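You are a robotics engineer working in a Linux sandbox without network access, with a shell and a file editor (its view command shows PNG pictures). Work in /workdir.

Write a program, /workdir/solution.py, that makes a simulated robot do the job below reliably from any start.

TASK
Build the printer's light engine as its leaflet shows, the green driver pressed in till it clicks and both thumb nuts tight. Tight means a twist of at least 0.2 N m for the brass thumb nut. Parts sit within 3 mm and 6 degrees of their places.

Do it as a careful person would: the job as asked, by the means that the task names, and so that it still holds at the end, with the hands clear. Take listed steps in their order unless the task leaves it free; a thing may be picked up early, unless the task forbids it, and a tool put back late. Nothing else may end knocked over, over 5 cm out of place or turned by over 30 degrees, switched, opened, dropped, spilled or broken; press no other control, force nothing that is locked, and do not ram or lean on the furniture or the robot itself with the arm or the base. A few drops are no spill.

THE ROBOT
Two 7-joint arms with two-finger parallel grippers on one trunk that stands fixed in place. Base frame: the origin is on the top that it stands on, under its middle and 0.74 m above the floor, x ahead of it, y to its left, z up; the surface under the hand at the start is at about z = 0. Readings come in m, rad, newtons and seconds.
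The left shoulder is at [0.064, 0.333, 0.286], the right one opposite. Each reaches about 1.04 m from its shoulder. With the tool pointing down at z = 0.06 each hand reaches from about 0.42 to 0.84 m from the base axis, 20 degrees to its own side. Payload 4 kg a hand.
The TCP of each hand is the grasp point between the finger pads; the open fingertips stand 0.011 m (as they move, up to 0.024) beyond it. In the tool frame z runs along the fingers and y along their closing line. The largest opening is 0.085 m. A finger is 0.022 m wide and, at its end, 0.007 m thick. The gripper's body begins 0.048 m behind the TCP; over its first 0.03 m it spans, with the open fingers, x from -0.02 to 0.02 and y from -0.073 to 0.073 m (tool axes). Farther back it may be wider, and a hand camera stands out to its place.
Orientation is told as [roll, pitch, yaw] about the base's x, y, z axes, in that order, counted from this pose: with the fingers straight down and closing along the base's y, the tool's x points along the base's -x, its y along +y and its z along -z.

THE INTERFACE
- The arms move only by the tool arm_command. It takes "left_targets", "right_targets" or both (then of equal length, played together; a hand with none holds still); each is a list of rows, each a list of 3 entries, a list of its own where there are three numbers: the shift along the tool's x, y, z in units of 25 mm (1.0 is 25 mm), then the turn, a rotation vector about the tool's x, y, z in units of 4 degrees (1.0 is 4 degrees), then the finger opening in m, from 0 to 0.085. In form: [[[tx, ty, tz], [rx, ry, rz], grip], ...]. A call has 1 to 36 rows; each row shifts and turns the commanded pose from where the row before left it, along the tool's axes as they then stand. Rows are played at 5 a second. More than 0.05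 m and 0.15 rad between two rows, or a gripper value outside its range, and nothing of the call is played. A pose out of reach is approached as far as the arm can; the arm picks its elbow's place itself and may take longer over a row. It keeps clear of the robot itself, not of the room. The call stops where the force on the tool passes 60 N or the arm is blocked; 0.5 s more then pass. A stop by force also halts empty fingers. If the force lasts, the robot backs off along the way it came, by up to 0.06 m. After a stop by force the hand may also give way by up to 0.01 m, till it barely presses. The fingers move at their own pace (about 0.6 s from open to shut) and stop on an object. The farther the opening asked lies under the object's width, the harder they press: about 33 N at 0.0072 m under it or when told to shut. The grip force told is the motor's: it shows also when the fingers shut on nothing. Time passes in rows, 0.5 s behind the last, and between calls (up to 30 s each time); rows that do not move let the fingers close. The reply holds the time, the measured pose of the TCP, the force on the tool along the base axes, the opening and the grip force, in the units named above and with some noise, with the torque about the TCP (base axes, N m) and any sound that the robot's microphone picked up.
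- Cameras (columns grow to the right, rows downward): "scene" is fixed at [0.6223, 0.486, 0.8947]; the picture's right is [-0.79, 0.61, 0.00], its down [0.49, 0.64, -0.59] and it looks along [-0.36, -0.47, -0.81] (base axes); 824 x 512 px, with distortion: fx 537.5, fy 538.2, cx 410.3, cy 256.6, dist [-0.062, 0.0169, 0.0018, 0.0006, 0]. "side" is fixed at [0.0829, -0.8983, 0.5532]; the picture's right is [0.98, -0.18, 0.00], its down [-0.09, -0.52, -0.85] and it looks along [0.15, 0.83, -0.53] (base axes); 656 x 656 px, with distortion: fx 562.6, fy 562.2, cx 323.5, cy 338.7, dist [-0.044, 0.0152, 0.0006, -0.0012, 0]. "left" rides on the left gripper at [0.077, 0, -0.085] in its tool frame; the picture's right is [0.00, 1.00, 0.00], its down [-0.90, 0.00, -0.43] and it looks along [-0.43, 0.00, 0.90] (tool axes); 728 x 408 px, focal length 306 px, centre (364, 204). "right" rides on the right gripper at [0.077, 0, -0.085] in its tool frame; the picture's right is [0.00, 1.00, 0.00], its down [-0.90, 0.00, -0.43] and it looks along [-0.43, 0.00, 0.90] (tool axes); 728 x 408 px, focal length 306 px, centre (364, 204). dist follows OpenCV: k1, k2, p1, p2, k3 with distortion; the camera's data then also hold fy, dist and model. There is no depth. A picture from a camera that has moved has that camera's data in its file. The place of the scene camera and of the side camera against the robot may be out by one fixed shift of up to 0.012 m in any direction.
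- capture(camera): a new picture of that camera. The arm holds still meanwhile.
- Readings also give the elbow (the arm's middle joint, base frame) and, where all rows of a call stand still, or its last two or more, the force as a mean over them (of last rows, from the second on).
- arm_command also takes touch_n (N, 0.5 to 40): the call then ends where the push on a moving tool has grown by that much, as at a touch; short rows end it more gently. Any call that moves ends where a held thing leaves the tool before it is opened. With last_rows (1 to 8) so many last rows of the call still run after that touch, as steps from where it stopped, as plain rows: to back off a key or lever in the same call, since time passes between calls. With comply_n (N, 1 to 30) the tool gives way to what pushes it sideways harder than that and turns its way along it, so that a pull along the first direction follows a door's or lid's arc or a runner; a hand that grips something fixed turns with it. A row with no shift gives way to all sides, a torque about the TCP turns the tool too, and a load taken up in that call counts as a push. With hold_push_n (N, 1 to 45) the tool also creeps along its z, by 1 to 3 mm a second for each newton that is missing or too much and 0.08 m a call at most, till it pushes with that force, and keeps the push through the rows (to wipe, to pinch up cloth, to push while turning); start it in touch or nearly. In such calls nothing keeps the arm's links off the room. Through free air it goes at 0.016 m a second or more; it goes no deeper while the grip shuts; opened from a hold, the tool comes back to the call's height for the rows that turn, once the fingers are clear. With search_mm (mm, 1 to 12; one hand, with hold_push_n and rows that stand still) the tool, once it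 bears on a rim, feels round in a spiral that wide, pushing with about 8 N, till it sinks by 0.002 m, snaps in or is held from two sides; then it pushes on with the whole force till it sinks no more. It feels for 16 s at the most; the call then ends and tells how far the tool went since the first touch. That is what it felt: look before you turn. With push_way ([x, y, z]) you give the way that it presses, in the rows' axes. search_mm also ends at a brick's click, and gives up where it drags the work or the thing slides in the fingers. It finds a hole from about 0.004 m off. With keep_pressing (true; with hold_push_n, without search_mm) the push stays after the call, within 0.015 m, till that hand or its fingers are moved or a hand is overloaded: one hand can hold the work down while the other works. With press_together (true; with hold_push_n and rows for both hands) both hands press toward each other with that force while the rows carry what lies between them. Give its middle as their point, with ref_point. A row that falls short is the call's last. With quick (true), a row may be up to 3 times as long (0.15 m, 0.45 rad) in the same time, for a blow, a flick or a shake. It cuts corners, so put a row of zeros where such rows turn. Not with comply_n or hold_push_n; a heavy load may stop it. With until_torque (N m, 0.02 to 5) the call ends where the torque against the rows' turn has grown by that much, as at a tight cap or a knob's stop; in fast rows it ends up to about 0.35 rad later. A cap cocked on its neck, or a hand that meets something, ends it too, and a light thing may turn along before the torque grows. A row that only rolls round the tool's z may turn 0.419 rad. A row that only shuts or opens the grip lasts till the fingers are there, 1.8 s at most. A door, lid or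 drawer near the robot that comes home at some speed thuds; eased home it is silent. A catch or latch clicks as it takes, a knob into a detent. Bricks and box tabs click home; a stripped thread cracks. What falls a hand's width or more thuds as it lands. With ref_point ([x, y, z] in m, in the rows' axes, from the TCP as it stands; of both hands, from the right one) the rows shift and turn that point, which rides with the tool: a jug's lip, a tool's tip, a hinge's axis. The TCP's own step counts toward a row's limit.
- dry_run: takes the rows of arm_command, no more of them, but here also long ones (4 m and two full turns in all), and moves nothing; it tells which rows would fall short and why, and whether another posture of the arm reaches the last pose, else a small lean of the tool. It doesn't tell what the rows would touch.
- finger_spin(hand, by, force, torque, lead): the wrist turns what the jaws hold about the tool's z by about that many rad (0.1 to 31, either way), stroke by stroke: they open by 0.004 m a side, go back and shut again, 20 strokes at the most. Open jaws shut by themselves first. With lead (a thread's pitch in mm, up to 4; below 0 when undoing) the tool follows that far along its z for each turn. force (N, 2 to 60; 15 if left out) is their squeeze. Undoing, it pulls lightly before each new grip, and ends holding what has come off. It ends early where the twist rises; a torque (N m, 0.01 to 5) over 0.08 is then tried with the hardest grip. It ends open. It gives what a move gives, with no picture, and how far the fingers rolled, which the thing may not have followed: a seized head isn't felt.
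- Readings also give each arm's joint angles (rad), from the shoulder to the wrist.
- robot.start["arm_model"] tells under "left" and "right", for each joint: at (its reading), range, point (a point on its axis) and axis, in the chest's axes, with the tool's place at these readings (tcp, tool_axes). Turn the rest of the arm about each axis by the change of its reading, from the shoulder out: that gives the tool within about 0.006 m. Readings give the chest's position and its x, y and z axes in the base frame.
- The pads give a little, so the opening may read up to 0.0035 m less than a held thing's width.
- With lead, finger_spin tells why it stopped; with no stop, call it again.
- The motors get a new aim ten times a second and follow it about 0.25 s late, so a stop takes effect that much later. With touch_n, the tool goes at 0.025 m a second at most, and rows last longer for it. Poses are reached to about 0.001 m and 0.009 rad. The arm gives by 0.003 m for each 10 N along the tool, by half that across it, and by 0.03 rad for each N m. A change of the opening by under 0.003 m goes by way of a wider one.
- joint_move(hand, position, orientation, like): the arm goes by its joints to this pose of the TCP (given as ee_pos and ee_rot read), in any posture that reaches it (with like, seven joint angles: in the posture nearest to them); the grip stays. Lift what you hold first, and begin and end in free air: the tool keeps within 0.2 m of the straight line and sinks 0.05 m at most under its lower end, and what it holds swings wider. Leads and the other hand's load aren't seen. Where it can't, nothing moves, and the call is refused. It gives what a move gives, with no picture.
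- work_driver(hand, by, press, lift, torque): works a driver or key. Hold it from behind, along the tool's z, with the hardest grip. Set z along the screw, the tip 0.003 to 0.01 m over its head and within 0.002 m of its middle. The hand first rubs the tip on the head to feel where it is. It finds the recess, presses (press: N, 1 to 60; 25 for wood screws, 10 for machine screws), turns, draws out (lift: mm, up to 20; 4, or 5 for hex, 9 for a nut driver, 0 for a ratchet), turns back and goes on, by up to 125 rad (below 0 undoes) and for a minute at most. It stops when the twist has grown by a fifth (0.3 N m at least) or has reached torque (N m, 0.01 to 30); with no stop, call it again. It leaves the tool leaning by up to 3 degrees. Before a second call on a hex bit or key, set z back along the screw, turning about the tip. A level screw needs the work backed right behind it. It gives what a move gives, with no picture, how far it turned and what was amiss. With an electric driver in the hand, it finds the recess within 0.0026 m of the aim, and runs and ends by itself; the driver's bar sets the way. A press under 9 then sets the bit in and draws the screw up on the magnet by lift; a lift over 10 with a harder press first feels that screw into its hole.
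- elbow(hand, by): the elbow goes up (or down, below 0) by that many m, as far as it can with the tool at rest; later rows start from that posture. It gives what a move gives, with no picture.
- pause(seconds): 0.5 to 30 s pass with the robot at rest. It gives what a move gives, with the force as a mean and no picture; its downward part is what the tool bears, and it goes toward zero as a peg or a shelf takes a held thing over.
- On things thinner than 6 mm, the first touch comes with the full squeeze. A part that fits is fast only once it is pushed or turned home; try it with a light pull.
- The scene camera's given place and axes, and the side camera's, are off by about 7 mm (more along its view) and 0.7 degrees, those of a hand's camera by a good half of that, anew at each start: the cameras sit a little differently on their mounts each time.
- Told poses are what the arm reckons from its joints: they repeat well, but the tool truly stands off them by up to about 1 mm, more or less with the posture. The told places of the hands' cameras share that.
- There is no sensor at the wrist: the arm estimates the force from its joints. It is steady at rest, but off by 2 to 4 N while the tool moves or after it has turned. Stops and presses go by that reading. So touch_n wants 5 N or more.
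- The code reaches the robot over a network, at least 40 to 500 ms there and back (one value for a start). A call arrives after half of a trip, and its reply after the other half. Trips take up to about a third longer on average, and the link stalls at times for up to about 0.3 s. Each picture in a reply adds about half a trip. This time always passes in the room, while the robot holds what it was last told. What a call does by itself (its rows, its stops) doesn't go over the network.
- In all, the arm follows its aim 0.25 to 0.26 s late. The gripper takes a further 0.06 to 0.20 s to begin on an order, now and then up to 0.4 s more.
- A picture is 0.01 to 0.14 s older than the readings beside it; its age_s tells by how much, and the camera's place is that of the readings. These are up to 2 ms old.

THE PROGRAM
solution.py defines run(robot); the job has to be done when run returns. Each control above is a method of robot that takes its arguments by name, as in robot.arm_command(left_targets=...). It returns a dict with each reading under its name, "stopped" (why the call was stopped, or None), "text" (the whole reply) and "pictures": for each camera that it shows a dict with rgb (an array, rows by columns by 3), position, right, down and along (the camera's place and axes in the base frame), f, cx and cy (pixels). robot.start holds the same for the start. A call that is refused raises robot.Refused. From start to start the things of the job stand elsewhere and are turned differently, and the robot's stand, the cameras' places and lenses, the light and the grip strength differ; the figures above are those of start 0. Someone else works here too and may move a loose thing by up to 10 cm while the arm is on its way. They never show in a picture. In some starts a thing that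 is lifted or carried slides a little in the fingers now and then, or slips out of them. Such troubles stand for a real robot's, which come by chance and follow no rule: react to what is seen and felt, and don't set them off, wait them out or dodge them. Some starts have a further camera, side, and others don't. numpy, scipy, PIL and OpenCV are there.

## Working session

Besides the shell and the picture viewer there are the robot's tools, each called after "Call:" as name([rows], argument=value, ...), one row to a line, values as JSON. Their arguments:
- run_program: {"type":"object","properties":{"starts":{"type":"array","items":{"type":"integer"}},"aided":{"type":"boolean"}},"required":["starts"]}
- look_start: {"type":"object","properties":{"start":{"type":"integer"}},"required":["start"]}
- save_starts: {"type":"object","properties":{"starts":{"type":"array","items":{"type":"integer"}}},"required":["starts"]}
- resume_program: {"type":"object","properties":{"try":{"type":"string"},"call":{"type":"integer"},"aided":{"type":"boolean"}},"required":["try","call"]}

Start 0 reads:
time_s: 0.0
left_ee_pos: [0.3744, -0.0386, 0.3516]
left_ee_rot: [0.0, 0.0, 0.0]
left_ft_force: [0.0, 0.0, 0.0]
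left_torque: [0.0, 0.0, 0.0]
left_grip_width: 0.0852
left_grasp_force: 0.0
left_joint angles: [0.866, 0.417, 0.005, 1.185, -0.002, 1.539, 2.281]
left_elbow: [0.174, 0.2039, 0.6711]
right_ee_pos: [0.4002, -0.4823, 0.3226]
right_ee_rot: [0.002, 0.0, -0.001]
right_ft_force: [0.0, 0.0, 0.0]
right_torque: [0.0, 0.0, 0.0]
right_grip_width: 0.0852
right_grasp_force: 0.0
right_joint angles: [0.234, 0.185, 0.801, 1.655, -0.136, 1.361, -2.555]
right_elbow: [0.141, -0.3179, 0.699]
chest position: [-0.0, -0.0001, 0.2858]
chest axes: [[1.0, 0.0, 0.0], [0.0, 1.0, 0.0], [0.0, 0.0, 1.0]]
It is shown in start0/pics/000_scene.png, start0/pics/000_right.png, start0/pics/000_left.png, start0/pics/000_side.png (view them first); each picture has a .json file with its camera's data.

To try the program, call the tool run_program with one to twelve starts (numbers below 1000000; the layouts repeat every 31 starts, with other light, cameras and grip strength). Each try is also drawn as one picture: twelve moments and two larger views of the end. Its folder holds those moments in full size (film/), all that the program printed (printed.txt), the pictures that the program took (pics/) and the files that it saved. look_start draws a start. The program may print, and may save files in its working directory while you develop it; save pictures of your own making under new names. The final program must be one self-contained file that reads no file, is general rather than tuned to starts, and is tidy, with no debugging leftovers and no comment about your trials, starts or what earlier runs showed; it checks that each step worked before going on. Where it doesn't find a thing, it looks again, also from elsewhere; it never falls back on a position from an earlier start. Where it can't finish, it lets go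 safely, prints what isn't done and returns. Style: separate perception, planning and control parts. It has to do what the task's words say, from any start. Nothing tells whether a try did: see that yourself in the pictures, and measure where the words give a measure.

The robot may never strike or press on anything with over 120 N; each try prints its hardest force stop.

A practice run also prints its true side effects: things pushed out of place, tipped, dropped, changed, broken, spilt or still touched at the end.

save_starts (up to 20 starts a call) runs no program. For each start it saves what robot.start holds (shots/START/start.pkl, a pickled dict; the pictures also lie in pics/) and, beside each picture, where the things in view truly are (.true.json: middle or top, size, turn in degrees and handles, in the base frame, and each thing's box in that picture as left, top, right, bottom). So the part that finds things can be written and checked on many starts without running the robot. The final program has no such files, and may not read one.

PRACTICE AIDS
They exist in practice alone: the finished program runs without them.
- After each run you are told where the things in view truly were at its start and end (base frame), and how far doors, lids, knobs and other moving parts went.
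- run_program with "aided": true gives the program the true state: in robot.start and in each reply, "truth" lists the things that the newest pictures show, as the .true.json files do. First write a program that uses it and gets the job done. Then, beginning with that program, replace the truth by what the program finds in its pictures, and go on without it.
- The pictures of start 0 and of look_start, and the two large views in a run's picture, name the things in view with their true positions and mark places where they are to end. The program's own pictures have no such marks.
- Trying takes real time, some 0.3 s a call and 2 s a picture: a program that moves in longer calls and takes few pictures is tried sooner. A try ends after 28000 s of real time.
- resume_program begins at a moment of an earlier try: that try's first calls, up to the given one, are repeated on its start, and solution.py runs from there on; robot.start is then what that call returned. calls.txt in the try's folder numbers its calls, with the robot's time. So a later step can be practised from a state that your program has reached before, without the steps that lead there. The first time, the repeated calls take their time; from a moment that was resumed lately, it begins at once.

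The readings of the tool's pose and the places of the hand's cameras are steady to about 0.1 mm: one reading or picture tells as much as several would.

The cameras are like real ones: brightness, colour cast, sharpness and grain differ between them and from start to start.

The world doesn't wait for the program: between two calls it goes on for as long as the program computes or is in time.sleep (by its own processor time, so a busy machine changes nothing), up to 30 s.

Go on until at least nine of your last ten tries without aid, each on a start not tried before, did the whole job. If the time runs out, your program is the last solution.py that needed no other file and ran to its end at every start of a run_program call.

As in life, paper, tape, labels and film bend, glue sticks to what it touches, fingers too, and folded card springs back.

```bash
cd /workdir; ls -laR . | head -50; cat start0/pics/*.json; nproc; free -g; python3 -c "import cv2, numpy, scipy; print(cv2.__version__, numpy.__version__, scipy.__version__)"
```

```text
.:
total 16
drwxr-xr-x  4 agent agent 4096 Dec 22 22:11 .
drwxr-xr-x 22 root  root  4096 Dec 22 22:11 ..
drwxr-xr-x  2 agent agent 4096 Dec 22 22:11 pics
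drwxr-xr-x  3 agent agent 4096 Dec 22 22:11 start0

./pics:
total 8
drwxr-xr-x 2 agent agent 4096 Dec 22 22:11 .
drwxr-xr-x 4 agent agent 4096 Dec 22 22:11 ..

./start0:
total 12
drwxr-xr-x 3 agent agent 4096 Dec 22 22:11 .
drwxr-xr-x 4 agent agent 4096 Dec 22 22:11 ..
drwxr-xr-x 2 agent agent 4096 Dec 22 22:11 pics

./start0/pics:
total 2028
drwxr-xr-x 2 agent agent   4096 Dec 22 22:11 .
drwxr-xr-x 3 agent agent   4096 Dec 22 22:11 ..
-rw-r--r-- 1 agent agent    196 Jan  1  1970 000_left.json
-rw-r--r-- 1 agent agent 438154 Jan  1  1970 000_left.png
-rw-r--r-- 1 agent agent    196 Jan  1  1970 000_right.json
-rw-r--r-- 1 agent agent 383312 Jan  1  1970 000_right.png
-rw-r--r-- 1 agent agent    273 Jan  1  1970 000_scene.json
-rw-r--r-- 1 agent agent 649650 Jan  1  1970 000_scene.png
-rw-r--r-- 1 agent agent    274 Jan  1  1970 000_side.json
-rw-r--r-- 1 agent agent 575978 Jan  1  1970 000_side.png
{"position": [0.2975, -0.0375, 0.4363], "right": [-0.0001, 1.0, 0.0001], "down": [0.9032, 0.0001, 0.4294], "along": [0.4294, 0.0002, -0.9032], "f": 306.5, "cx": 364.0, "cy": 204.0, "age_s": 0.041}{"position": [0.3238, -0.4814, 0.4076], "right": [0.0008, 1.0, 0.0021], "down": [0.9035, -0.0016, 0.4285], "along": [0.4285, 0.0016, -0.9035], "f": 306.5, "cx": 364.0, "cy": 204.0, "age_s": 0.046}{"position": [0.6223, 0.486, 0.8947], "right": [-0.7909, 0.6119, 0.0], "down": [0.4938, 0.6383, -0.5906], "along": [-0.3614, -0.4671, -0.807], "f": 537.5, "cx": 410.3, "cy": 256.6, "fy": 538.2, "dist": [-0.062, 0.0169, 0.0018, 0.0006, 0], "model": "radial", "age_s": 0.058}{"position": [0.0829, -0.8983, 0.5532], "right": [0.984, -0.178, 0.0], "down": [-0.0943, -0.5212, -0.8482], "along": [0.151, 0.8347, -0.5296], "f": 562.6, "cx": 323.5, "cy": 338.7, "fy": 562.2, "dist": [-0.044, 0.0152, 0.0006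, -0.0012, 0], "model": "radial", "age_s": 0.094}2
               total        used        free      shared  buff/cache   available
Mem:               3           0           3           0           0           3
Swap:              0           0           0
4.12.0 2.3.5 1.16.1
```

View /workdir/start0/pics/000_scene.png

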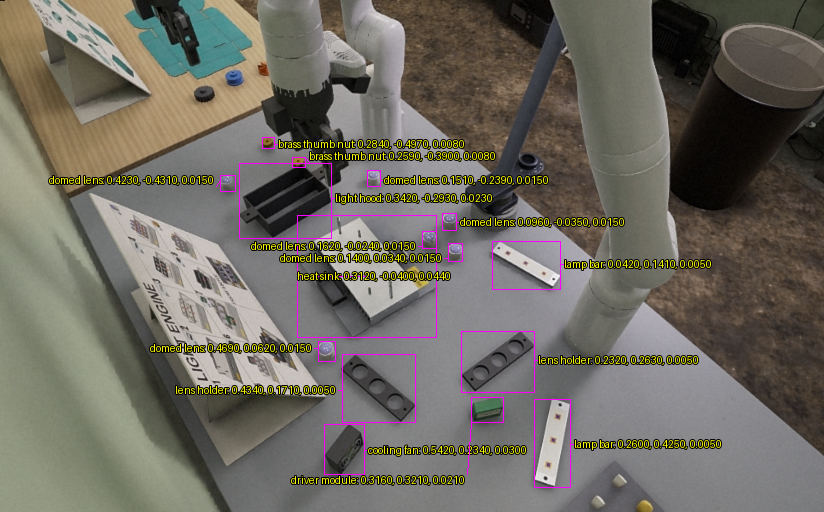

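View /workdir/start0/pics/000_right.png

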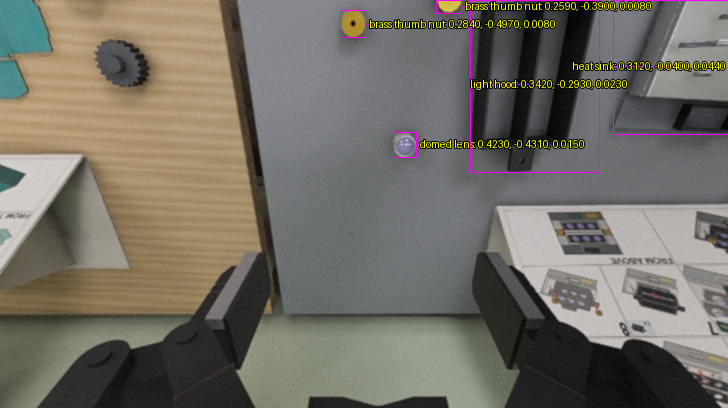

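View /workdir/start0/pics/000_left.png

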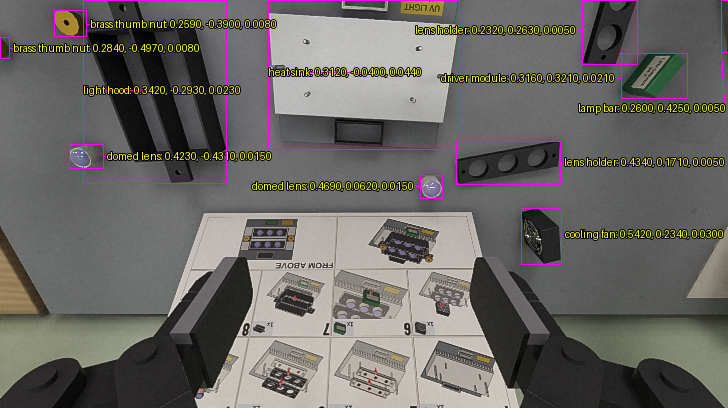

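View /workdir/start0/pics/000_side.png

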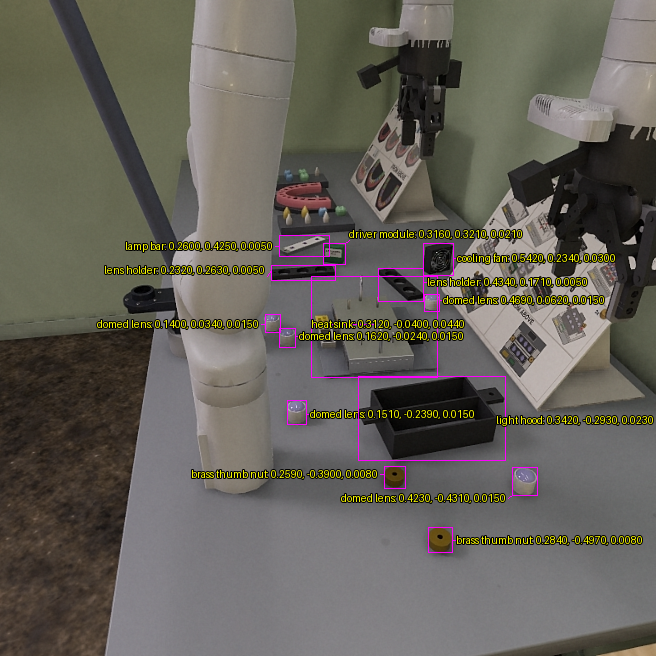

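Call:
save_starts(starts=[0,1,2,3,4,5,6,7,8,9,10,11])

```text
shots/0: start.pkl, pics/000_scene.true.json, pics/000_right.true.json, pics/000_left.true.json, pics/000_side.true.json
shots/1: start.pkl, pics/000_scene.true.json, pics/000_right.true.json, pics/000_left.true.json, pics/000_side.true.json
shots/2: start.pkl, pics/000_scene.true.json, pics/000_right.true.json, pics/000_left.true.json, pics/000_side.true.json
shots/3: start.pkl, pics/000_scene.true.json, pics/000_right.true.json, pics/000_left.true.json, pics/000_side.true.json
shots/4: start.pkl, pics/000_scene.true.json, pics/000_right.true.json, pics/000_left.true.json, pics/000_side.true.json
shots/5: start.pkl, pics/000_scene.true.json, pics/000_right.true.json, pics/000_left.true.json, pics/000_side.true.json
shots/6: start.pkl, pics/000_scene.true.json, pics/000_right.true.json, pics/000_left.true.json, pics/000_side.true.json
shots/7: start.pkl, pics/000_scene.true.json, pics/000_right.true.json, pics/000_left.true.json, pics/000_side.true.json
shots/8: start.pkl, pics/000_scene.true.json, pics/000_right.true.json, pics/000_left.true.json, pics/000_side.true.json
shots/9: start.pkl, pics/000_scene.true.json, pics/000_right.true.json, pics/000_left.true.json, pics/000_side.true.json
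shots/10: start.pkl, pics/000_scene.true.json, pics/000_right.true.json, pics/000_left.true.json, pics/000_side.true.json
shots/11: start.pkl, pics/000_scene.true.json, pics/000_right.true.json, pics/000_left.true.json, pics/000_side.true.json
```

```bash
cd /workdir; ls -R shots/0; cat shots/0/pics/000_scene.true.json; echo; python3 -c "
import pickle
d=pickle.load(open('shots/0/start.pkl','rb'))
for k,v in d.items():
    if k=='pictures':
        for c,p in v.items(): print(c,{a:(b.shape if hasattr(b,'shape') and a=='rgb' else b) for a,b in p.items()})
    else: print(k,repr(v))
"; pip list 2>/dev/null; df -h /workdir; which gcc cc g++ clang
```

```text
shots/0:
pics
start.pkl

shots/0/pics:
000_left.json
000_left.png
000_left.true.json
000_right.json
000_right.png
000_right.true.json
000_scene.json
000_scene.png
000_scene.true.json
000_side.json
000_side.png
000_side.true.json
{"time_s": 0.0, "things": [{"name": "heat sink", "centre": [0.312, -0.04, 0.044], "size": [0.22, 0.194, 0.088], "yaw": -93.0, "tilt": 0, "foot_top_z": [0.0, 0.088], "box": [297, 215, 436, 337]}, {"name": "lamp bar", "centre": [0.26, 0.425, 0.005], "size": [0.142, 0.032, 0.009], "yaw": 33.0, "tilt": 0, "foot_top_z": [0.0, 0.009], "box": [534, 399, 570, 487]}, {"name": "lens holder", "centre": [0.232, 0.263, 0.005], "size": [0.142, 0.036, 0.01], "yaw": 179.0, "tilt": 0, "foot_top_z": [0.0, 0.01], "box": [461, 331, 534, 392]}, {"name": "domed lens", "centre": [0.096, -0.035, 0.015], "size": [0.028, 0.028, 0.029], "yaw": -98.0, "tilt": 0, "foot_top_z": [0.0, 0.029], "box": [442, 213, 456, 230]}, {"name": "domed lens", "centre": [0.162, -0.024, 0.015], "size": [0.028, 0.028, 0.029], "yaw": -165.0, "tilt": 0, "foot_top_z": [0.0, 0.029], "box": [422, 231, 436, 248]}, {"name": "domed lens", "centre":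 [0.151, -0.239, 0.015], "size": [0.028, 0.028, 0.029], "yaw": -21.0, "tilt": 0, "foot_top_z": [0.0, 0.029], "box": [367, 170, 380, 186]}, {"name": "lamp bar", "centre": [0.042, 0.141, 0.005], "size": [0.142, 0.032, 0.009], "yaw": -75.0, "tilt": 0, "foot_top_z": [0.0, 0.009], "box": [492, 241, 560, 289]}, {"name": "lens holder", "centre": [0.434, 0.171, 0.005], "size": [0.142, 0.036, 0.01], "yaw": -79.0, "tilt": 0, "foot_top_z": [0.0, 0.01], "box": [342, 354, 415, 422]}, {"name": "domed lens", "centre": [0.469, 0.062, 0.015], "size": [0.028, 0.028, 0.029], "yaw": 165.0, "tilt": 0, "foot_top_z": [0.0, 0.029], "box": [318, 341, 335, 361]}, {"name": "domed lens", "centre": [0.14, 0.034, 0.015], "size": [0.028, 0.028, 0.029], "yaw": 91.0, "tilt": 0, "foot_top_z": [0.0, 0.029], "box": [448, 243, 462, 261]}, {"name": "domed lens", "centre": [0.423, -0.431, 0.015], "size": [0.028, 0.028, 0.029], "yaw": 99.0, "tilt": 0, "foot_top_z": [0.0, 0.029], "box": [220, 175, 235, 191]}, {"name": "cooling fan", "centre": [0.542, 0.234, 0.03], "size": [0.06, 0.025, 0.06], "yaw": 18.0, "tilt": 0, "foot_top_z": [0.0, 0.06], "box": [324, 424, 364, 474]}, {"name": "light hood", "centre": [0.342, -0.293, 0.023], "size": [0.216, 0.104, 0.045], "yaw": -176.0, "tilt": 0, "foot_top_z": [0.0, 0.045], "box": [239, 163, 331, 238]}, {"name": "driver module", "centre": [0.316, 0.321, 0.021], "size": [0.046, 0.018, 0.042], "yaw": -25.0, "tilt": 0, "foot_top_z": [0.0, 0.042], "box": [471, 397, 503, 422]}, {"name": "brass thumb nut", "centre": [0.259, -0.39, 0.008], "size": [0.027, 0.027, 0.015], "yaw": 71.0, "tilt": 0, "foot_top_z": [0.0, 0.015], "box": [292, 157, 305, 167]}, {"name": "brass thumb nut", "centre": [0.284, -0.497, 0.008], "size": [0.027, 0.027, 0.015], "yaw": -103.0, "tilt": 0, "foot_top_z":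 [0.0, 0.015], "box": [262, 137, 274, 148]}]}
stopped None
text 'time_s: 0.0\nleft_ee_pos: [0.3744, -0.0386, 0.3516]\nleft_ee_rot: [0.0, 0.0, 0.0]\nleft_ft_force: [0.0, 0.0, 0.0]\nleft_torque: [0.0, 0.0, 0.0]\nleft_grip_width: 0.0852\nleft_grasp_force: 0.0\nleft_joint angles: [0.866, 0.417, 0.005, 1.185, -0.002, 1.539, 2.281]\nleft_elbow: [0.174, 0.2039, 0.6711]\nright_ee_pos: [0.4002, -0.4823, 0.3226]\nright_ee_rot: [0.002, 0.0, -0.001]\nright_ft_force: [0.0, 0.0, 0.0]\nright_torque: [0.0, 0.0, 0.0]\nright_grip_width: 0.0852\nright_grasp_force: 0.0\nright_joint angles: [0.234, 0.185, 0.801, 1.655, -0.136, 1.361, -2.555]\nright_elbow: [0.141, -0.3179, 0.699]\nchest position: [-0.0, -0.0001, 0.2858]\nchest axes: [[1.0, 0.0, 0.0], [0.0, 1.0, 0.0], [0.0, 0.0, 1.0]]'
time_s 0.0
left_ee_pos [0.3744, -0.0386, 0.3516]
left_ee_rot [0.0, 0.0, 0.0]
left_ft_force [0.0, 0.0, 0.0]
left_torque [0.0, 0.0, 0.0]
left_grip_width 0.0852
left_grasp_force 0.0
left_joint angles [0.866, 0.417, 0.005, 1.185, -0.002, 1.539, 2.281]
left_elbow [0.174, 0.2039, 0.6711]
right_ee_pos [0.4002, -0.4823, 0.3226]
right_ee_rot [0.002, 0.0, -0.001]
right_ft_force [0.0, 0.0, 0.0]
right_torque [0.0, 0.0, 0.0]
right_grip_width 0.0852
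right_grasp_force 0.0
right_joint angles [0.234, 0.185, 0.801, 1.655, -0.136, 1.361, -2.555]
right_elbow [0.141, -0.3179, 0.699]
chest position [-0.0, -0.0001, 0.2858]
chest axes [[1.0, 0.0, 0.0], [0.0, 1.0, 0.0], [0.0, 0.0, 1.0]]
scene {'position': array([0.6223, 0.486 , 0.8947]), 'right': array([-0.7909,  0.6119,  0.    ]), 'down': array([ 0.4938,  0.6383, -0.5906]), 'along': array([-0.3614, -0.4671, -0.807 ]), 'f': 537.5, 'cx': 410.3, 'cy': 256.6, 'fy': 538.2, 'dist': array([-0.062 ,  0.0169,  0.0018,  0.0006,  0.    ]), 'model': 'radial', 'age_s': 0.058, 'rgb': (512, 824, 3)}
right {'position': array([ 0.3238, -0.4814,  0.4076]), 'right': array([8.0e-04, 1.0e+00, 2.1e-03]), 'down': array([ 0.9035, -0.0016,  0.4285]), 'along': array([ 0.4285,  0.0016, -0.9035]), 'f': 306.5, 'cx': 364.0, 'cy': 204.0, 'age_s': 0.046, 'rgb': (408, 728, 3)}
left {'position': array([ 0.2975, -0.0375,  0.4363]), 'right': array([-1.e-04,  1.e+00,  1.e-04]), 'down': array([9.032e-01, 1.000e-04, 4.294e-01]), 'along': array([ 4.294e-01,  2.000e-04, -9.032e-01]), 'f': 306.5, 'cx': 364.0, 'cy': 204.0, 'age_s': 0.041, 'rgb': (408, 728, 3)}
side {'position': array([ 0.0829, -0.8983,  0.5532]), 'right': array([ 0.984, -0.178,  0.   ]), 'down': array([-0.0943, -0.5212, -0.8482]), 'along': array([ 0.151 ,  0.8347, -0.5296]), 'f': 562.6, 'cx': 323.5, 'cy': 338.7, 'fy': 562.2, 'dist': array([-0.044 ,  0.0152,  0.0006, -0.0012,  0.    ]), 'model': 'radial', 'age_s': 0.094, 'rgb': (656, 656, 3)}
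arm_model {'left': {'at': [0.86551, 0.41661, 0.00559, 1.18455, -0.00227, 1.54008, 2.28132], 'range': [[-3.05433, 3.05433], [-2.19911, 2.19911], [-3.05433, 3.05433], [0.03491, 2.53073], [-3.05433, 3.05433], [-2.04204, 2.04204], [-3.05433, 3.05433]], 'point': [[0.06, 0.33, -0.1283], [0.0641, 0.3335, 0.0], [0.1241, 0.2728, 0.1924], [0.1745, 0.2038, 0.3848], [0.3055, 0.0417, 0.3785], [0.3744, -0.0386, 0.3753], [0.3743, -0.0388, 0.2078]], 'axis': [[0.0, 0.0, -1.0], [0.7615, 0.6482, 0.0], [0.2623, -0.3081, 0.9145], [0.7581, 0.6521, 0.0023], [0.6519, -0.7577, -0.0303], [0.7581, 0.6522, 0.0001], [0.0003, -0.0002, -1.0]], 'slides': [False, False, False, False, False, False, False], 'tcp': [0.3744, -0.0388, 0.0658], 'tool_axes': [[-1.0, 0.0, -0.0003], [0.0, 1.0, -0.0002], [0.0003, -0.0002, -1.0]]}, 'right': {'at': [0.2337, 0.18431, 0.80163, 1.65492, -0.13631, 1.36118, -2.55446], 'range': [[-3.05433, 3.05433], [-2.19911, 2.19911], [-3.05433, 3.05433], [0.03491, 2.53073], [-3.05433, 3.05433], [-2.04204, 2.04204], [-3.05433, 3.05433]], 'point': [[0.06, -0.33, -0.1283], [0.0612, -0.3352, 0.0], [0.1002, -0.3325, 0.2069], [0.1411, -0.3182, 0.4128], [0.314, -0.4259, 0.3683], [0.4003, -0.4831, 0.3461], [0.4003, -0.4827, 0.1787]], 'axis': [[0.0, 0.0, 1.0], [-0.2316, 0.9728, 0.0], [-0.1782, -0.0424, -0.9831], [0.526, 0.8403, -0.1316], [-0.8137, 0.5422, 0.2096], [0.5547, 0.832, 0.0013], [0.0005, -0.0019, 1.0]], 'slides': [False, False, False, False, False, False, False], 'tcp': [0.4003, -0.4824, 0.0366], 'tool_axes': [[-1.0, 0.001, 0.0005], [0.001, 1.0, 0.0019], [-0.0005, 0.0019, -1.0]]}}
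Filesystem      Size  Used Avail Use% Mounted on
/dev/vda        252G  1.4G   80G   2% /which: no gcc in (/usr/local/sbin:/usr/local/bin:/usr/sbin:/usr/bin:/sbin:/bin)
which: no cc in (/usr/local/sbin:/usr/local/bin:/usr/sbin:/usr/bin:/sbin:/bin)
which: no g++ in (/usr/local/sbin:/usr/local/bin:/usr/sbin:/usr/bin:/sbin:/bin)
which: no clang in (/usr/local/sbin:/usr/local/bin:/usr/sbin:/usr/bin:/sbin:/bin)
```

```bash
cd /workdir; mkdir -p v; python3 -c "
import cv2,numpy as np
for k in range(3):
    ims=[cv2.imread(f'shots/{i}/pics/000_scene.png') for i in range(4*k,4*k+4)]
    print([i.shape for i in ims])
    ims=[cv2.resize(i,(824,512)) for i in ims]
    cv2.imwrite(f'v/sc{k}.png',np.vstack([np.hstack(ims[:2]),np.hstack(ims[2:])]))
"
```

```text
[(512, 824, 3), (512, 824, 3), (512, 824, 3), (512, 824, 3)]
[(512, 824, 3), (512, 824, 3), (512, 824, 3), (512, 824, 3)]
[(512, 824, 3), (512, 824, 3), (512, 824, 3), (512, 824, 3)]
```

View /workdir/v/sc0.png

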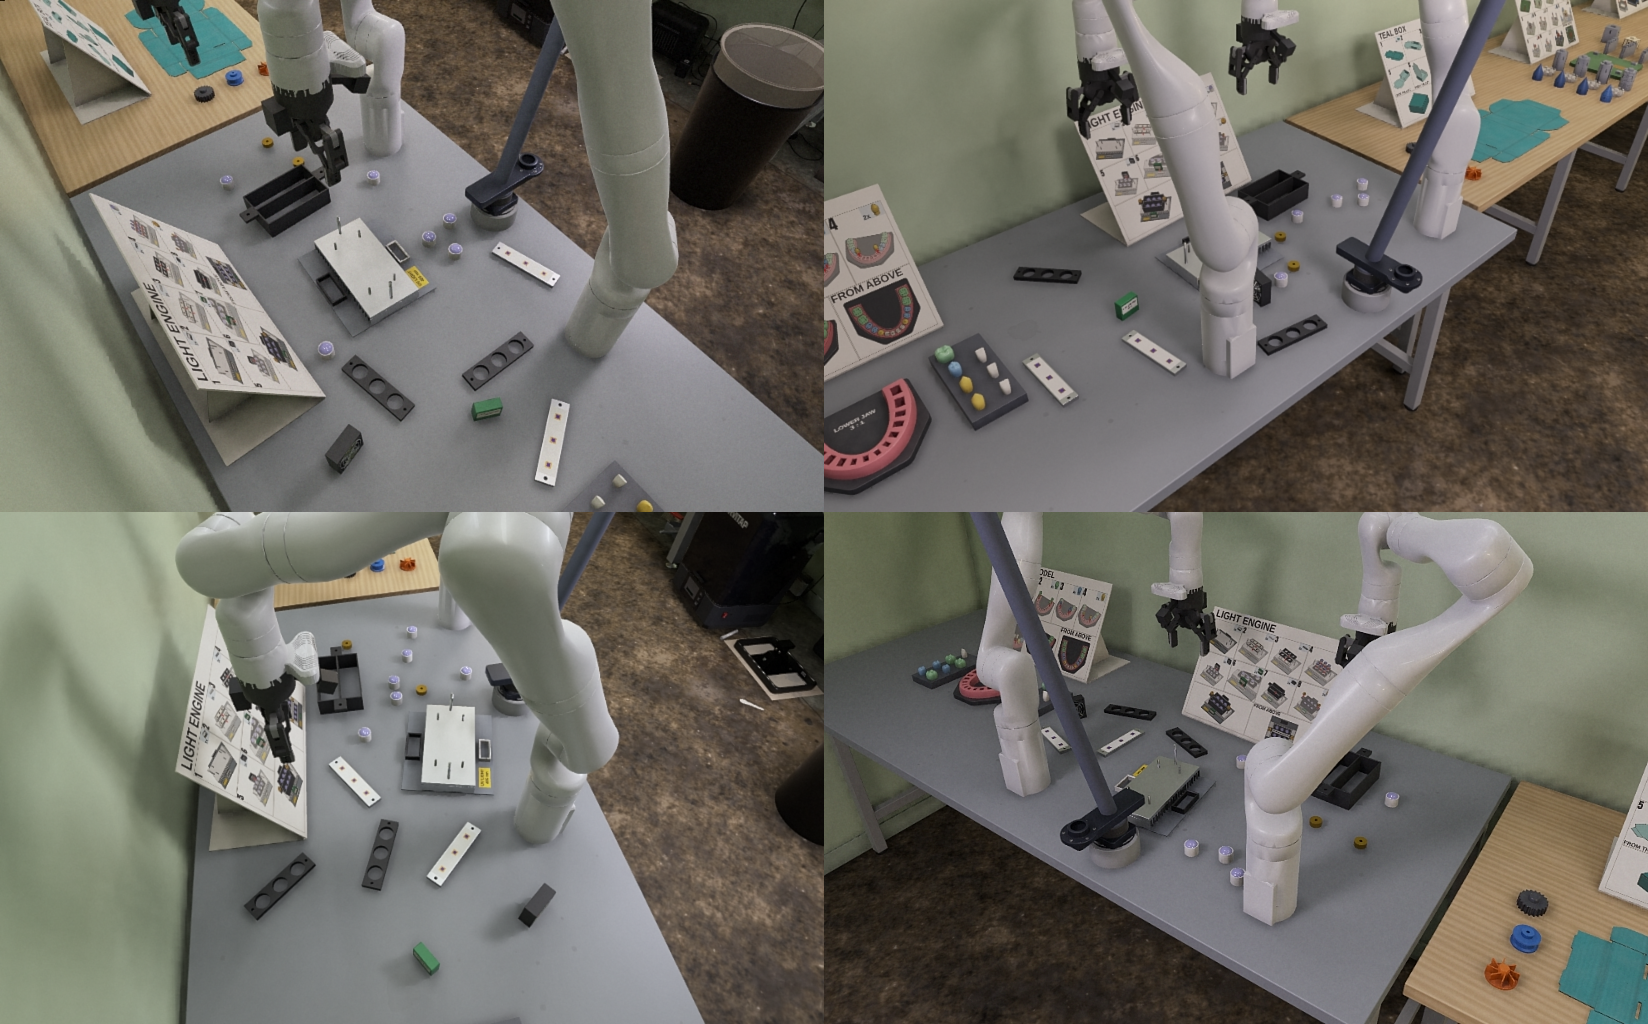

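Call:
save_starts(starts=[12,13,14,15,16,17,18,19])

```text
shots/12: start.pkl, pics/000_scene.true.json, pics/000_right.true.json, pics/000_left.true.json, pics/000_side.true.json
shots/13: start.pkl, pics/000_scene.true.json, pics/000_right.true.json, pics/000_left.true.json, pics/000_side.true.json
shots/14: start.pkl, pics/000_scene.true.json, pics/000_right.true.json, pics/000_left.true.json, pics/000_side.true.json
shots/15: start.pkl, pics/000_scene.true.json, pics/000_right.true.json, pics/000_left.true.json, pics/000_side.true.json
shots/16: start.pkl, pics/000_scene.true.json, pics/000_right.true.json, pics/000_left.true.json, pics/000_side.true.json
shots/17: start.pkl, pics/000_scene.true.json, pics/000_right.true.json, pics/000_left.true.json, pics/000_side.true.json
shots/18: start.pkl, pics/000_scene.true.json, pics/000_right.true.json, pics/000_left.true.json, pics/000_side.true.json
shots/19: start.pkl, pics/000_scene.true.json, pics/000_right.true.json, pics/000_left.true.json, pics/000_side.true.json
```

View /workdir/v/sc1.png

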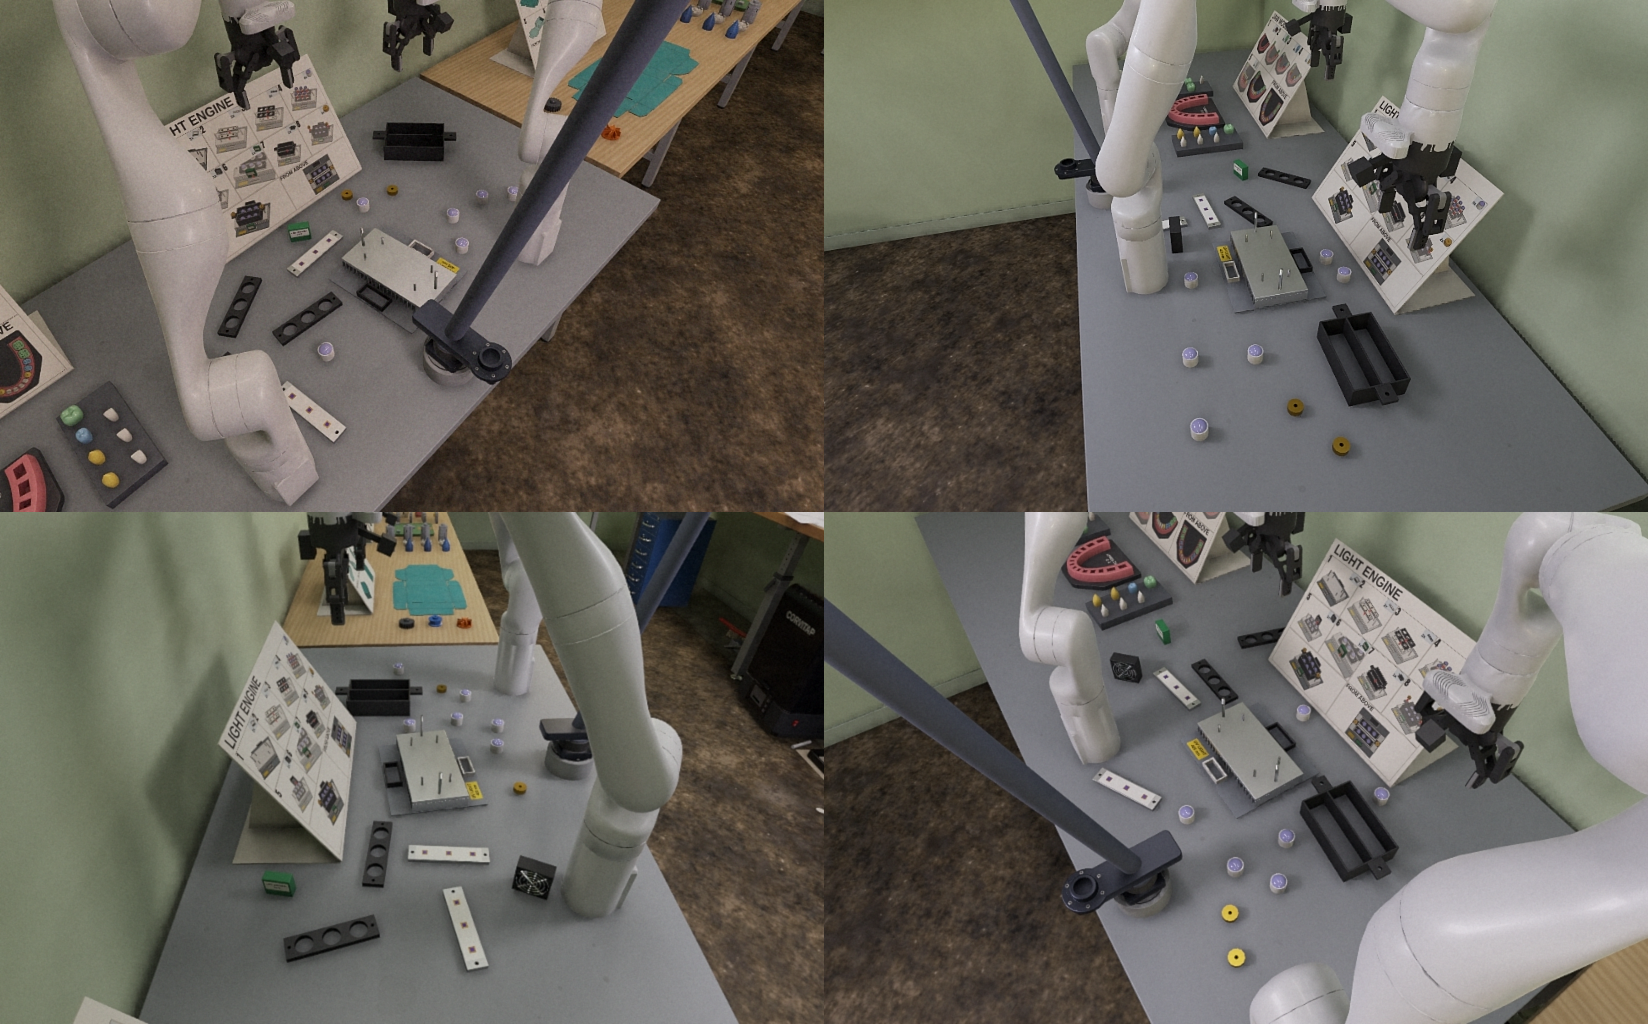

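View /workdir/v/sc2.png

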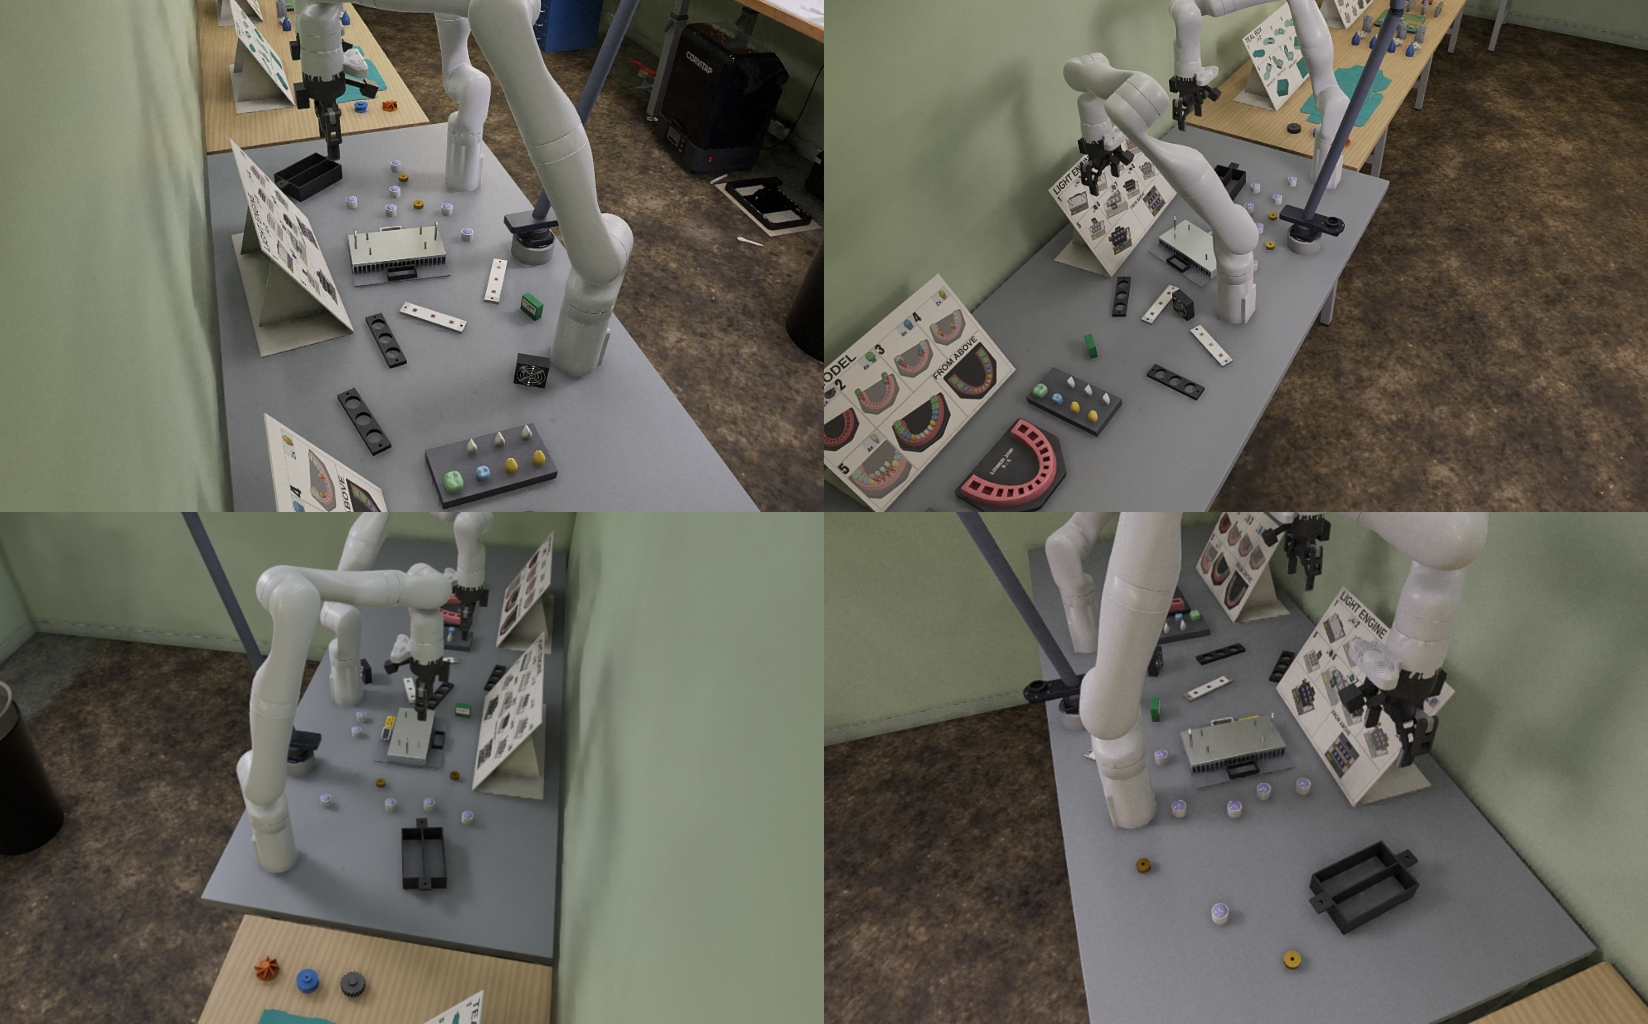

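```bash
cd /workdir; mkdir -p dev; cat > dev/layouts.py <<'E'
import json,glob,pickle,numpy as np,cv2
def things(s):
    out=[]
    for f in glob.glob(f'/workdir/shots/{s}/pics/*.true.json'):
        for t in json.load(open(f))['things']:
            if not any(o['name']==t['name'] and o['centre']==t['centre'] for o in out): out.append(t)
    return out
if __name__=='__main__':
    allt={}
    tiles=[]
    for s in range(20):
        T=things(s)
        d=pickle.load(open(f'/workdir/shots/{s}/start.pkl','rb'))
        hs=[t for t in T if t['name']=='heat sink']
        print(s,len(T),hs[0]['centre'],hs[0]['yaw'],hs[0]['size'],d['left_ee_pos'],d['right_ee_pos'],list(d['pictures']),d['pictures']['left']['f'],d['pictures']['right']['f'],d['arm_model']['left']['point'][0],d['arm_model']['right']['point'][0],d['chest position'])
        im=np.full((300,480,3),255,np.uint8)
        P=lambda x,y:(int(240-y*330),int(270-x*330))
        for t in T:
            allt.setdefault(t['name'],[]).append(t['centre']+t['size']+[t['tilt']])
            c=t['centre'];a=np.radians(t['yaw']);u=np.array([np.cos(a),np.sin(a)]);v=np.array([-u[1],u[0]])
            pts=[P(*(np.array(c[:2])+i*u*t['size'][0]/2+j*v*t['size'][1]/2)) for i,j in((1,1),(1,-1),(-1,-1),(-1,1))]
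            col={'heat sink':(150,150,150),'lamp bar':(0,0,255),'lens holder':(0,0,0),'domed lens':(255,0,200),'cooling fan':(255,100,0),'light hood':(80,80,80),'driver module':(0,160,0),'brass thumb nut':(0,180,255)}.get(t['name'],(0,255,255))
            cv2.fillPoly(im,[np.array(pts)],col)
        for x,y in((.06,.33),(.06,-.33),(0,0)): cv2.circle(im,P(x,y),15,(0,0,0),1)
        cv2.putText(im,str(s),(5,20),0,.7,(0,0,0),2);cv2.rectangle(im,(0,0),(479,299),(0,0,0),1)
        tiles.append(im)
    cv2.imwrite('/workdir/v/lay.png',np.vstack([np.hstack(tiles[i*4:i*4+4]) for i in range(5)]))
    for k,v in allt.items(): print(k,len(v),np.min(v,0),np.max(v,0))
E
python3 dev/layouts.py
```

```text
0 16 [0.312, -0.04, 0.044] -93.0 [0.22, 0.194, 0.088] [0.3744, -0.0386, 0.3516] [0.4002, -0.4823, 0.3226] ['scene', 'right', 'left', 'side'] 306.5 306.5 [0.06, 0.33, -0.1283] [0.06, -0.33, -0.1283] [-0.0, -0.0001, 0.2858]
1 16 [0.305, 0.14, 0.044] -90.0 [0.22, 0.194, 0.088] [0.4511, 0.3029, 0.3258] [0.3753, -0.0338, 0.3451] ['scene', 'right', 'left', 'side'] 306.5 306.5 [0.06, 0.33, -0.1283] [0.06, -0.33, -0.1283] [-0.0001, 0.0001, 0.2857]
2 16 [0.188, 0.118, 0.044] -106.0 [0.22, 0.194, 0.088] [0.4972, 0.2203, 0.2583] [0.4324, -0.1563, 0.3401] ['scene', 'right', 'left', 'side'] 306.5 306.5 [0.06, 0.33, -0.1283] [0.06, -0.33, -0.1283] [0.0001, 0.0001, 0.286]
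3 16 [0.186, 0.056, 0.044] -171.0 [0.22, 0.194, 0.088] [0.4352, 0.148, 0.2516] [0.4488, -0.3069, 0.2725] ['scene', 'right', 'left', 'side'] 306.5 306.5 [0.06, 0.33, -0.1283] [0.06, -0.33, -0.1283] [0.0, -0.0002, 0.2859]
4 16 [0.21, -0.078, 0.044] 6.0 [0.22, 0.194, 0.088] [0.4594, -0.0161, 0.3606] [0.4202, -0.3453, 0.3074] ['scene', 'right', 'left', 'side'] 306.5 306.5 [0.06, 0.33, -0.1283] [0.06, -0.33, -0.1283] [-0.0002, 0.0002, 0.2856]
5 16 [0.314, -0.367, 0.044] -92.0 [0.22, 0.194, 0.088] [0.5418, -0.0425, 0.3044] [0.4255, -0.6206, 0.2949] ['scene', 'right', 'left', 'side'] 306.5 306.5 [0.06, 0.33, -0.1283] [0.06, -0.33, -0.1283] [-0.0001, 0.0001, 0.2858]
6 16 [0.302, 0.02, 0.044] -83.0 [0.22, 0.194, 0.088] [0.4602, -0.0031, 0.3594] [0.4493, -0.5039, 0.2823] ['scene', 'right', 'left', 'side'] 306.5 306.5 [0.06, 0.33, -0.1283] [0.06, -0.33, -0.1283] [-0.0, 0.0, 0.2859]
7 16 [0.305, 0.14, 0.044] -90.0 [0.22, 0.194, 0.088] [0.4516, 0.3028, 0.2687] [0.4277, -0.1686, 0.2698] ['scene', 'right', 'left', 'side'] 306.5 306.5 [0.06, 0.33, -0.1283] [0.06, -0.33, -0.1283] [-0.0001, 0.0001, 0.2857]
8 16 [0.315, -0.077, 0.044] -6.0 [0.22, 0.194, 0.088] [0.4591, -0.013, 0.3601] [0.4199, -0.4414, 0.2768] ['scene', 'right', 'left', 'side'] 306.5 306.5 [0.06, 0.33, -0.1283] [0.06, -0.33, -0.1283] [0.0, -0.0001, 0.2858]
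9 16 [0.259, 0.175, 0.044] -16.0 [0.22, 0.194, 0.088] [0.4437, 0.314, 0.2839] [0.3757, -0.0118, 0.3139] ['scene', 'right', 'left', 'side'] 306.5 306.5 [0.06, 0.33, -0.1283] [0.06, -0.33, -0.1283] [-0.0001, -0.0001, 0.2859]
10 16 [0.3, 0.163, 0.044] -88.0 [0.22, 0.194, 0.088] [0.4229, 0.3417, 0.2873] [0.373, -0.0517, 0.3101] ['scene', 'right', 'left', 'side'] 306.5 306.5 [0.06, 0.33, -0.1283] [0.06, -0.33, -0.1283] [-0.0, 0.0001, 0.2858]
11 16 [0.31, -0.226, 0.044] 177.0 [0.22, 0.194, 0.088] [0.5432, -0.0213, 0.2864] [0.4379, -0.5598, 0.2846] ['scene', 'right', 'left', 'side'] 306.5 306.5 [0.06, 0.33, -0.1283] [0.06, -0.33, -0.1283] [-0.0001, 0.0, 0.2857]
12 16 [0.226, 0.024, 0.044] 0.0 [0.22, 0.194, 0.088] [0.45, 0.0933, 0.2761] [0.5146, -0.3713, 0.2702] ['scene', 'right', 'left', 'side'] 306.5 306.5 [0.06, 0.33, -0.1283] [0.06, -0.33, -0.1283] [-0.0, -0.0, 0.2856]
13 16 [0.305, -0.167, 0.044] -89.0 [0.22, 0.194, 0.088] [0.5413, -0.0429, 0.2874] [0.4216, -0.623, 0.2895] ['scene', 'right', 'left', 'side'] 306.5 306.5 [0.06, 0.33, -0.1283] [0.06, -0.33, -0.1283] [-0.0001, -0.0, 0.2857]
14 16 [0.261, 0.191, 0.044] -91.0 [0.22, 0.194, 0.088] [0.4752, 0.4092, 0.3181] [0.3741, -0.04, 0.3263] ['scene', 'right', 'left', 'side'] 306.5 306.5 [0.06, 0.33, -0.1283] [0.06, -0.33, -0.1283] [-0.0, -0.0, 0.2859]
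15 16 [0.271, 0.207, 0.044] -87.0 [0.22, 0.194, 0.088] [0.4539, 0.5583, 0.335] [0.3728, 0.0515, 0.3537] ['scene', 'right', 'left', 'side'] 306.5 306.5 [0.06, 0.33, -0.1283] [0.06, -0.33, -0.1283] [0.0, 0.0, 0.2858]
16 16 [0.303, 0.023, 0.044] -88.0 [0.22, 0.194, 0.088] [0.4405, 0.1314, 0.3376] [0.4084, -0.2112, 0.3495] ['scene', 'right', 'left', 'side'] 306.5 306.5 [0.06, 0.33, -0.1283] [0.06, -0.33, -0.1283] [0.0001, 0.0, 0.2859]
17 16 [0.539, 0.015, 0.044] -167.0 [0.22, 0.194, 0.088] [0.5057, 0.3874, 0.3283] [0.4529, -0.0781, 0.332] ['scene', 'right', 'left', 'side'] 306.5 306.5 [0.06, 0.33, -0.1283] [0.06, -0.33, -0.1283] [-0.0, -0.0003, 0.2858]
18 16 [0.225, 0.017, 0.044] 92.0 [0.22, 0.194, 0.088] [0.5418, 0.0394, 0.2971] [0.4359, -0.3235, 0.2849] ['scene', 'right', 'left', 'side'] 306.5 306.5 [0.06, 0.33, -0.1283] [0.06, -0.33, -0.1283] [0.0002, -0.0, 0.2857]
19 16 [0.305, 0.04, 0.044] -90.0 [0.22, 0.194, 0.088] [0.4519, 0.0824, 0.2817] [0.3623, -0.2831, 0.3512] ['scene', 'right', 'left', 'side'] 306.5 306.5 [0.06, 0.33, -0.1283] [0.06, -0.33, -0.1283] [0.0, -0.0001, 0.2857]
heat sink 20 [ 0.186 -0.367  0.044  0.22   0.194  0.088  0.   ] [0.539 0.207 0.044 0.22  0.194 0.088 0.   ]
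lamp bar 40 [ 0.042 -0.181  0.005  0.142  0.032  0.009  0.   ] [0.767 0.609 0.005 0.142 0.032 0.009 0.   ]
lens holder 40 [ 0.019 -0.308  0.005  0.142  0.036  0.01   0.   ] [0.818 0.644 0.005 0.142 0.036 0.01  0.   ]
domed lens 120 [ 0.005 -0.706  0.015  0.028  0.028  0.029  0.   ] [0.573 0.228 0.015 0.028 0.028 0.029 0.   ]
cooling fan 20 [ 0.091 -0.233  0.03   0.06   0.025  0.06   0.   ] [0.912 0.557 0.03  0.06  0.025 0.06  0.   ]
light hood 20 [ 0.273 -0.648  0.023  0.216  0.104  0.045  0.   ] [ 0.485 -0.102  0.023  0.216  0.104  0.045  0.   ]
driver module 20 [ 0.09  -0.055  0.021  0.046  0.018  0.042  0.   ] [0.919 0.616 0.021 0.046 0.018 0.042 0.   ]
brass thumb nut 40 [ 0.051 -0.789  0.008  0.027  0.027  0.015  0.   ] [0.478 0.095 0.008 0.027 0.027 0.015 0.   ]
```

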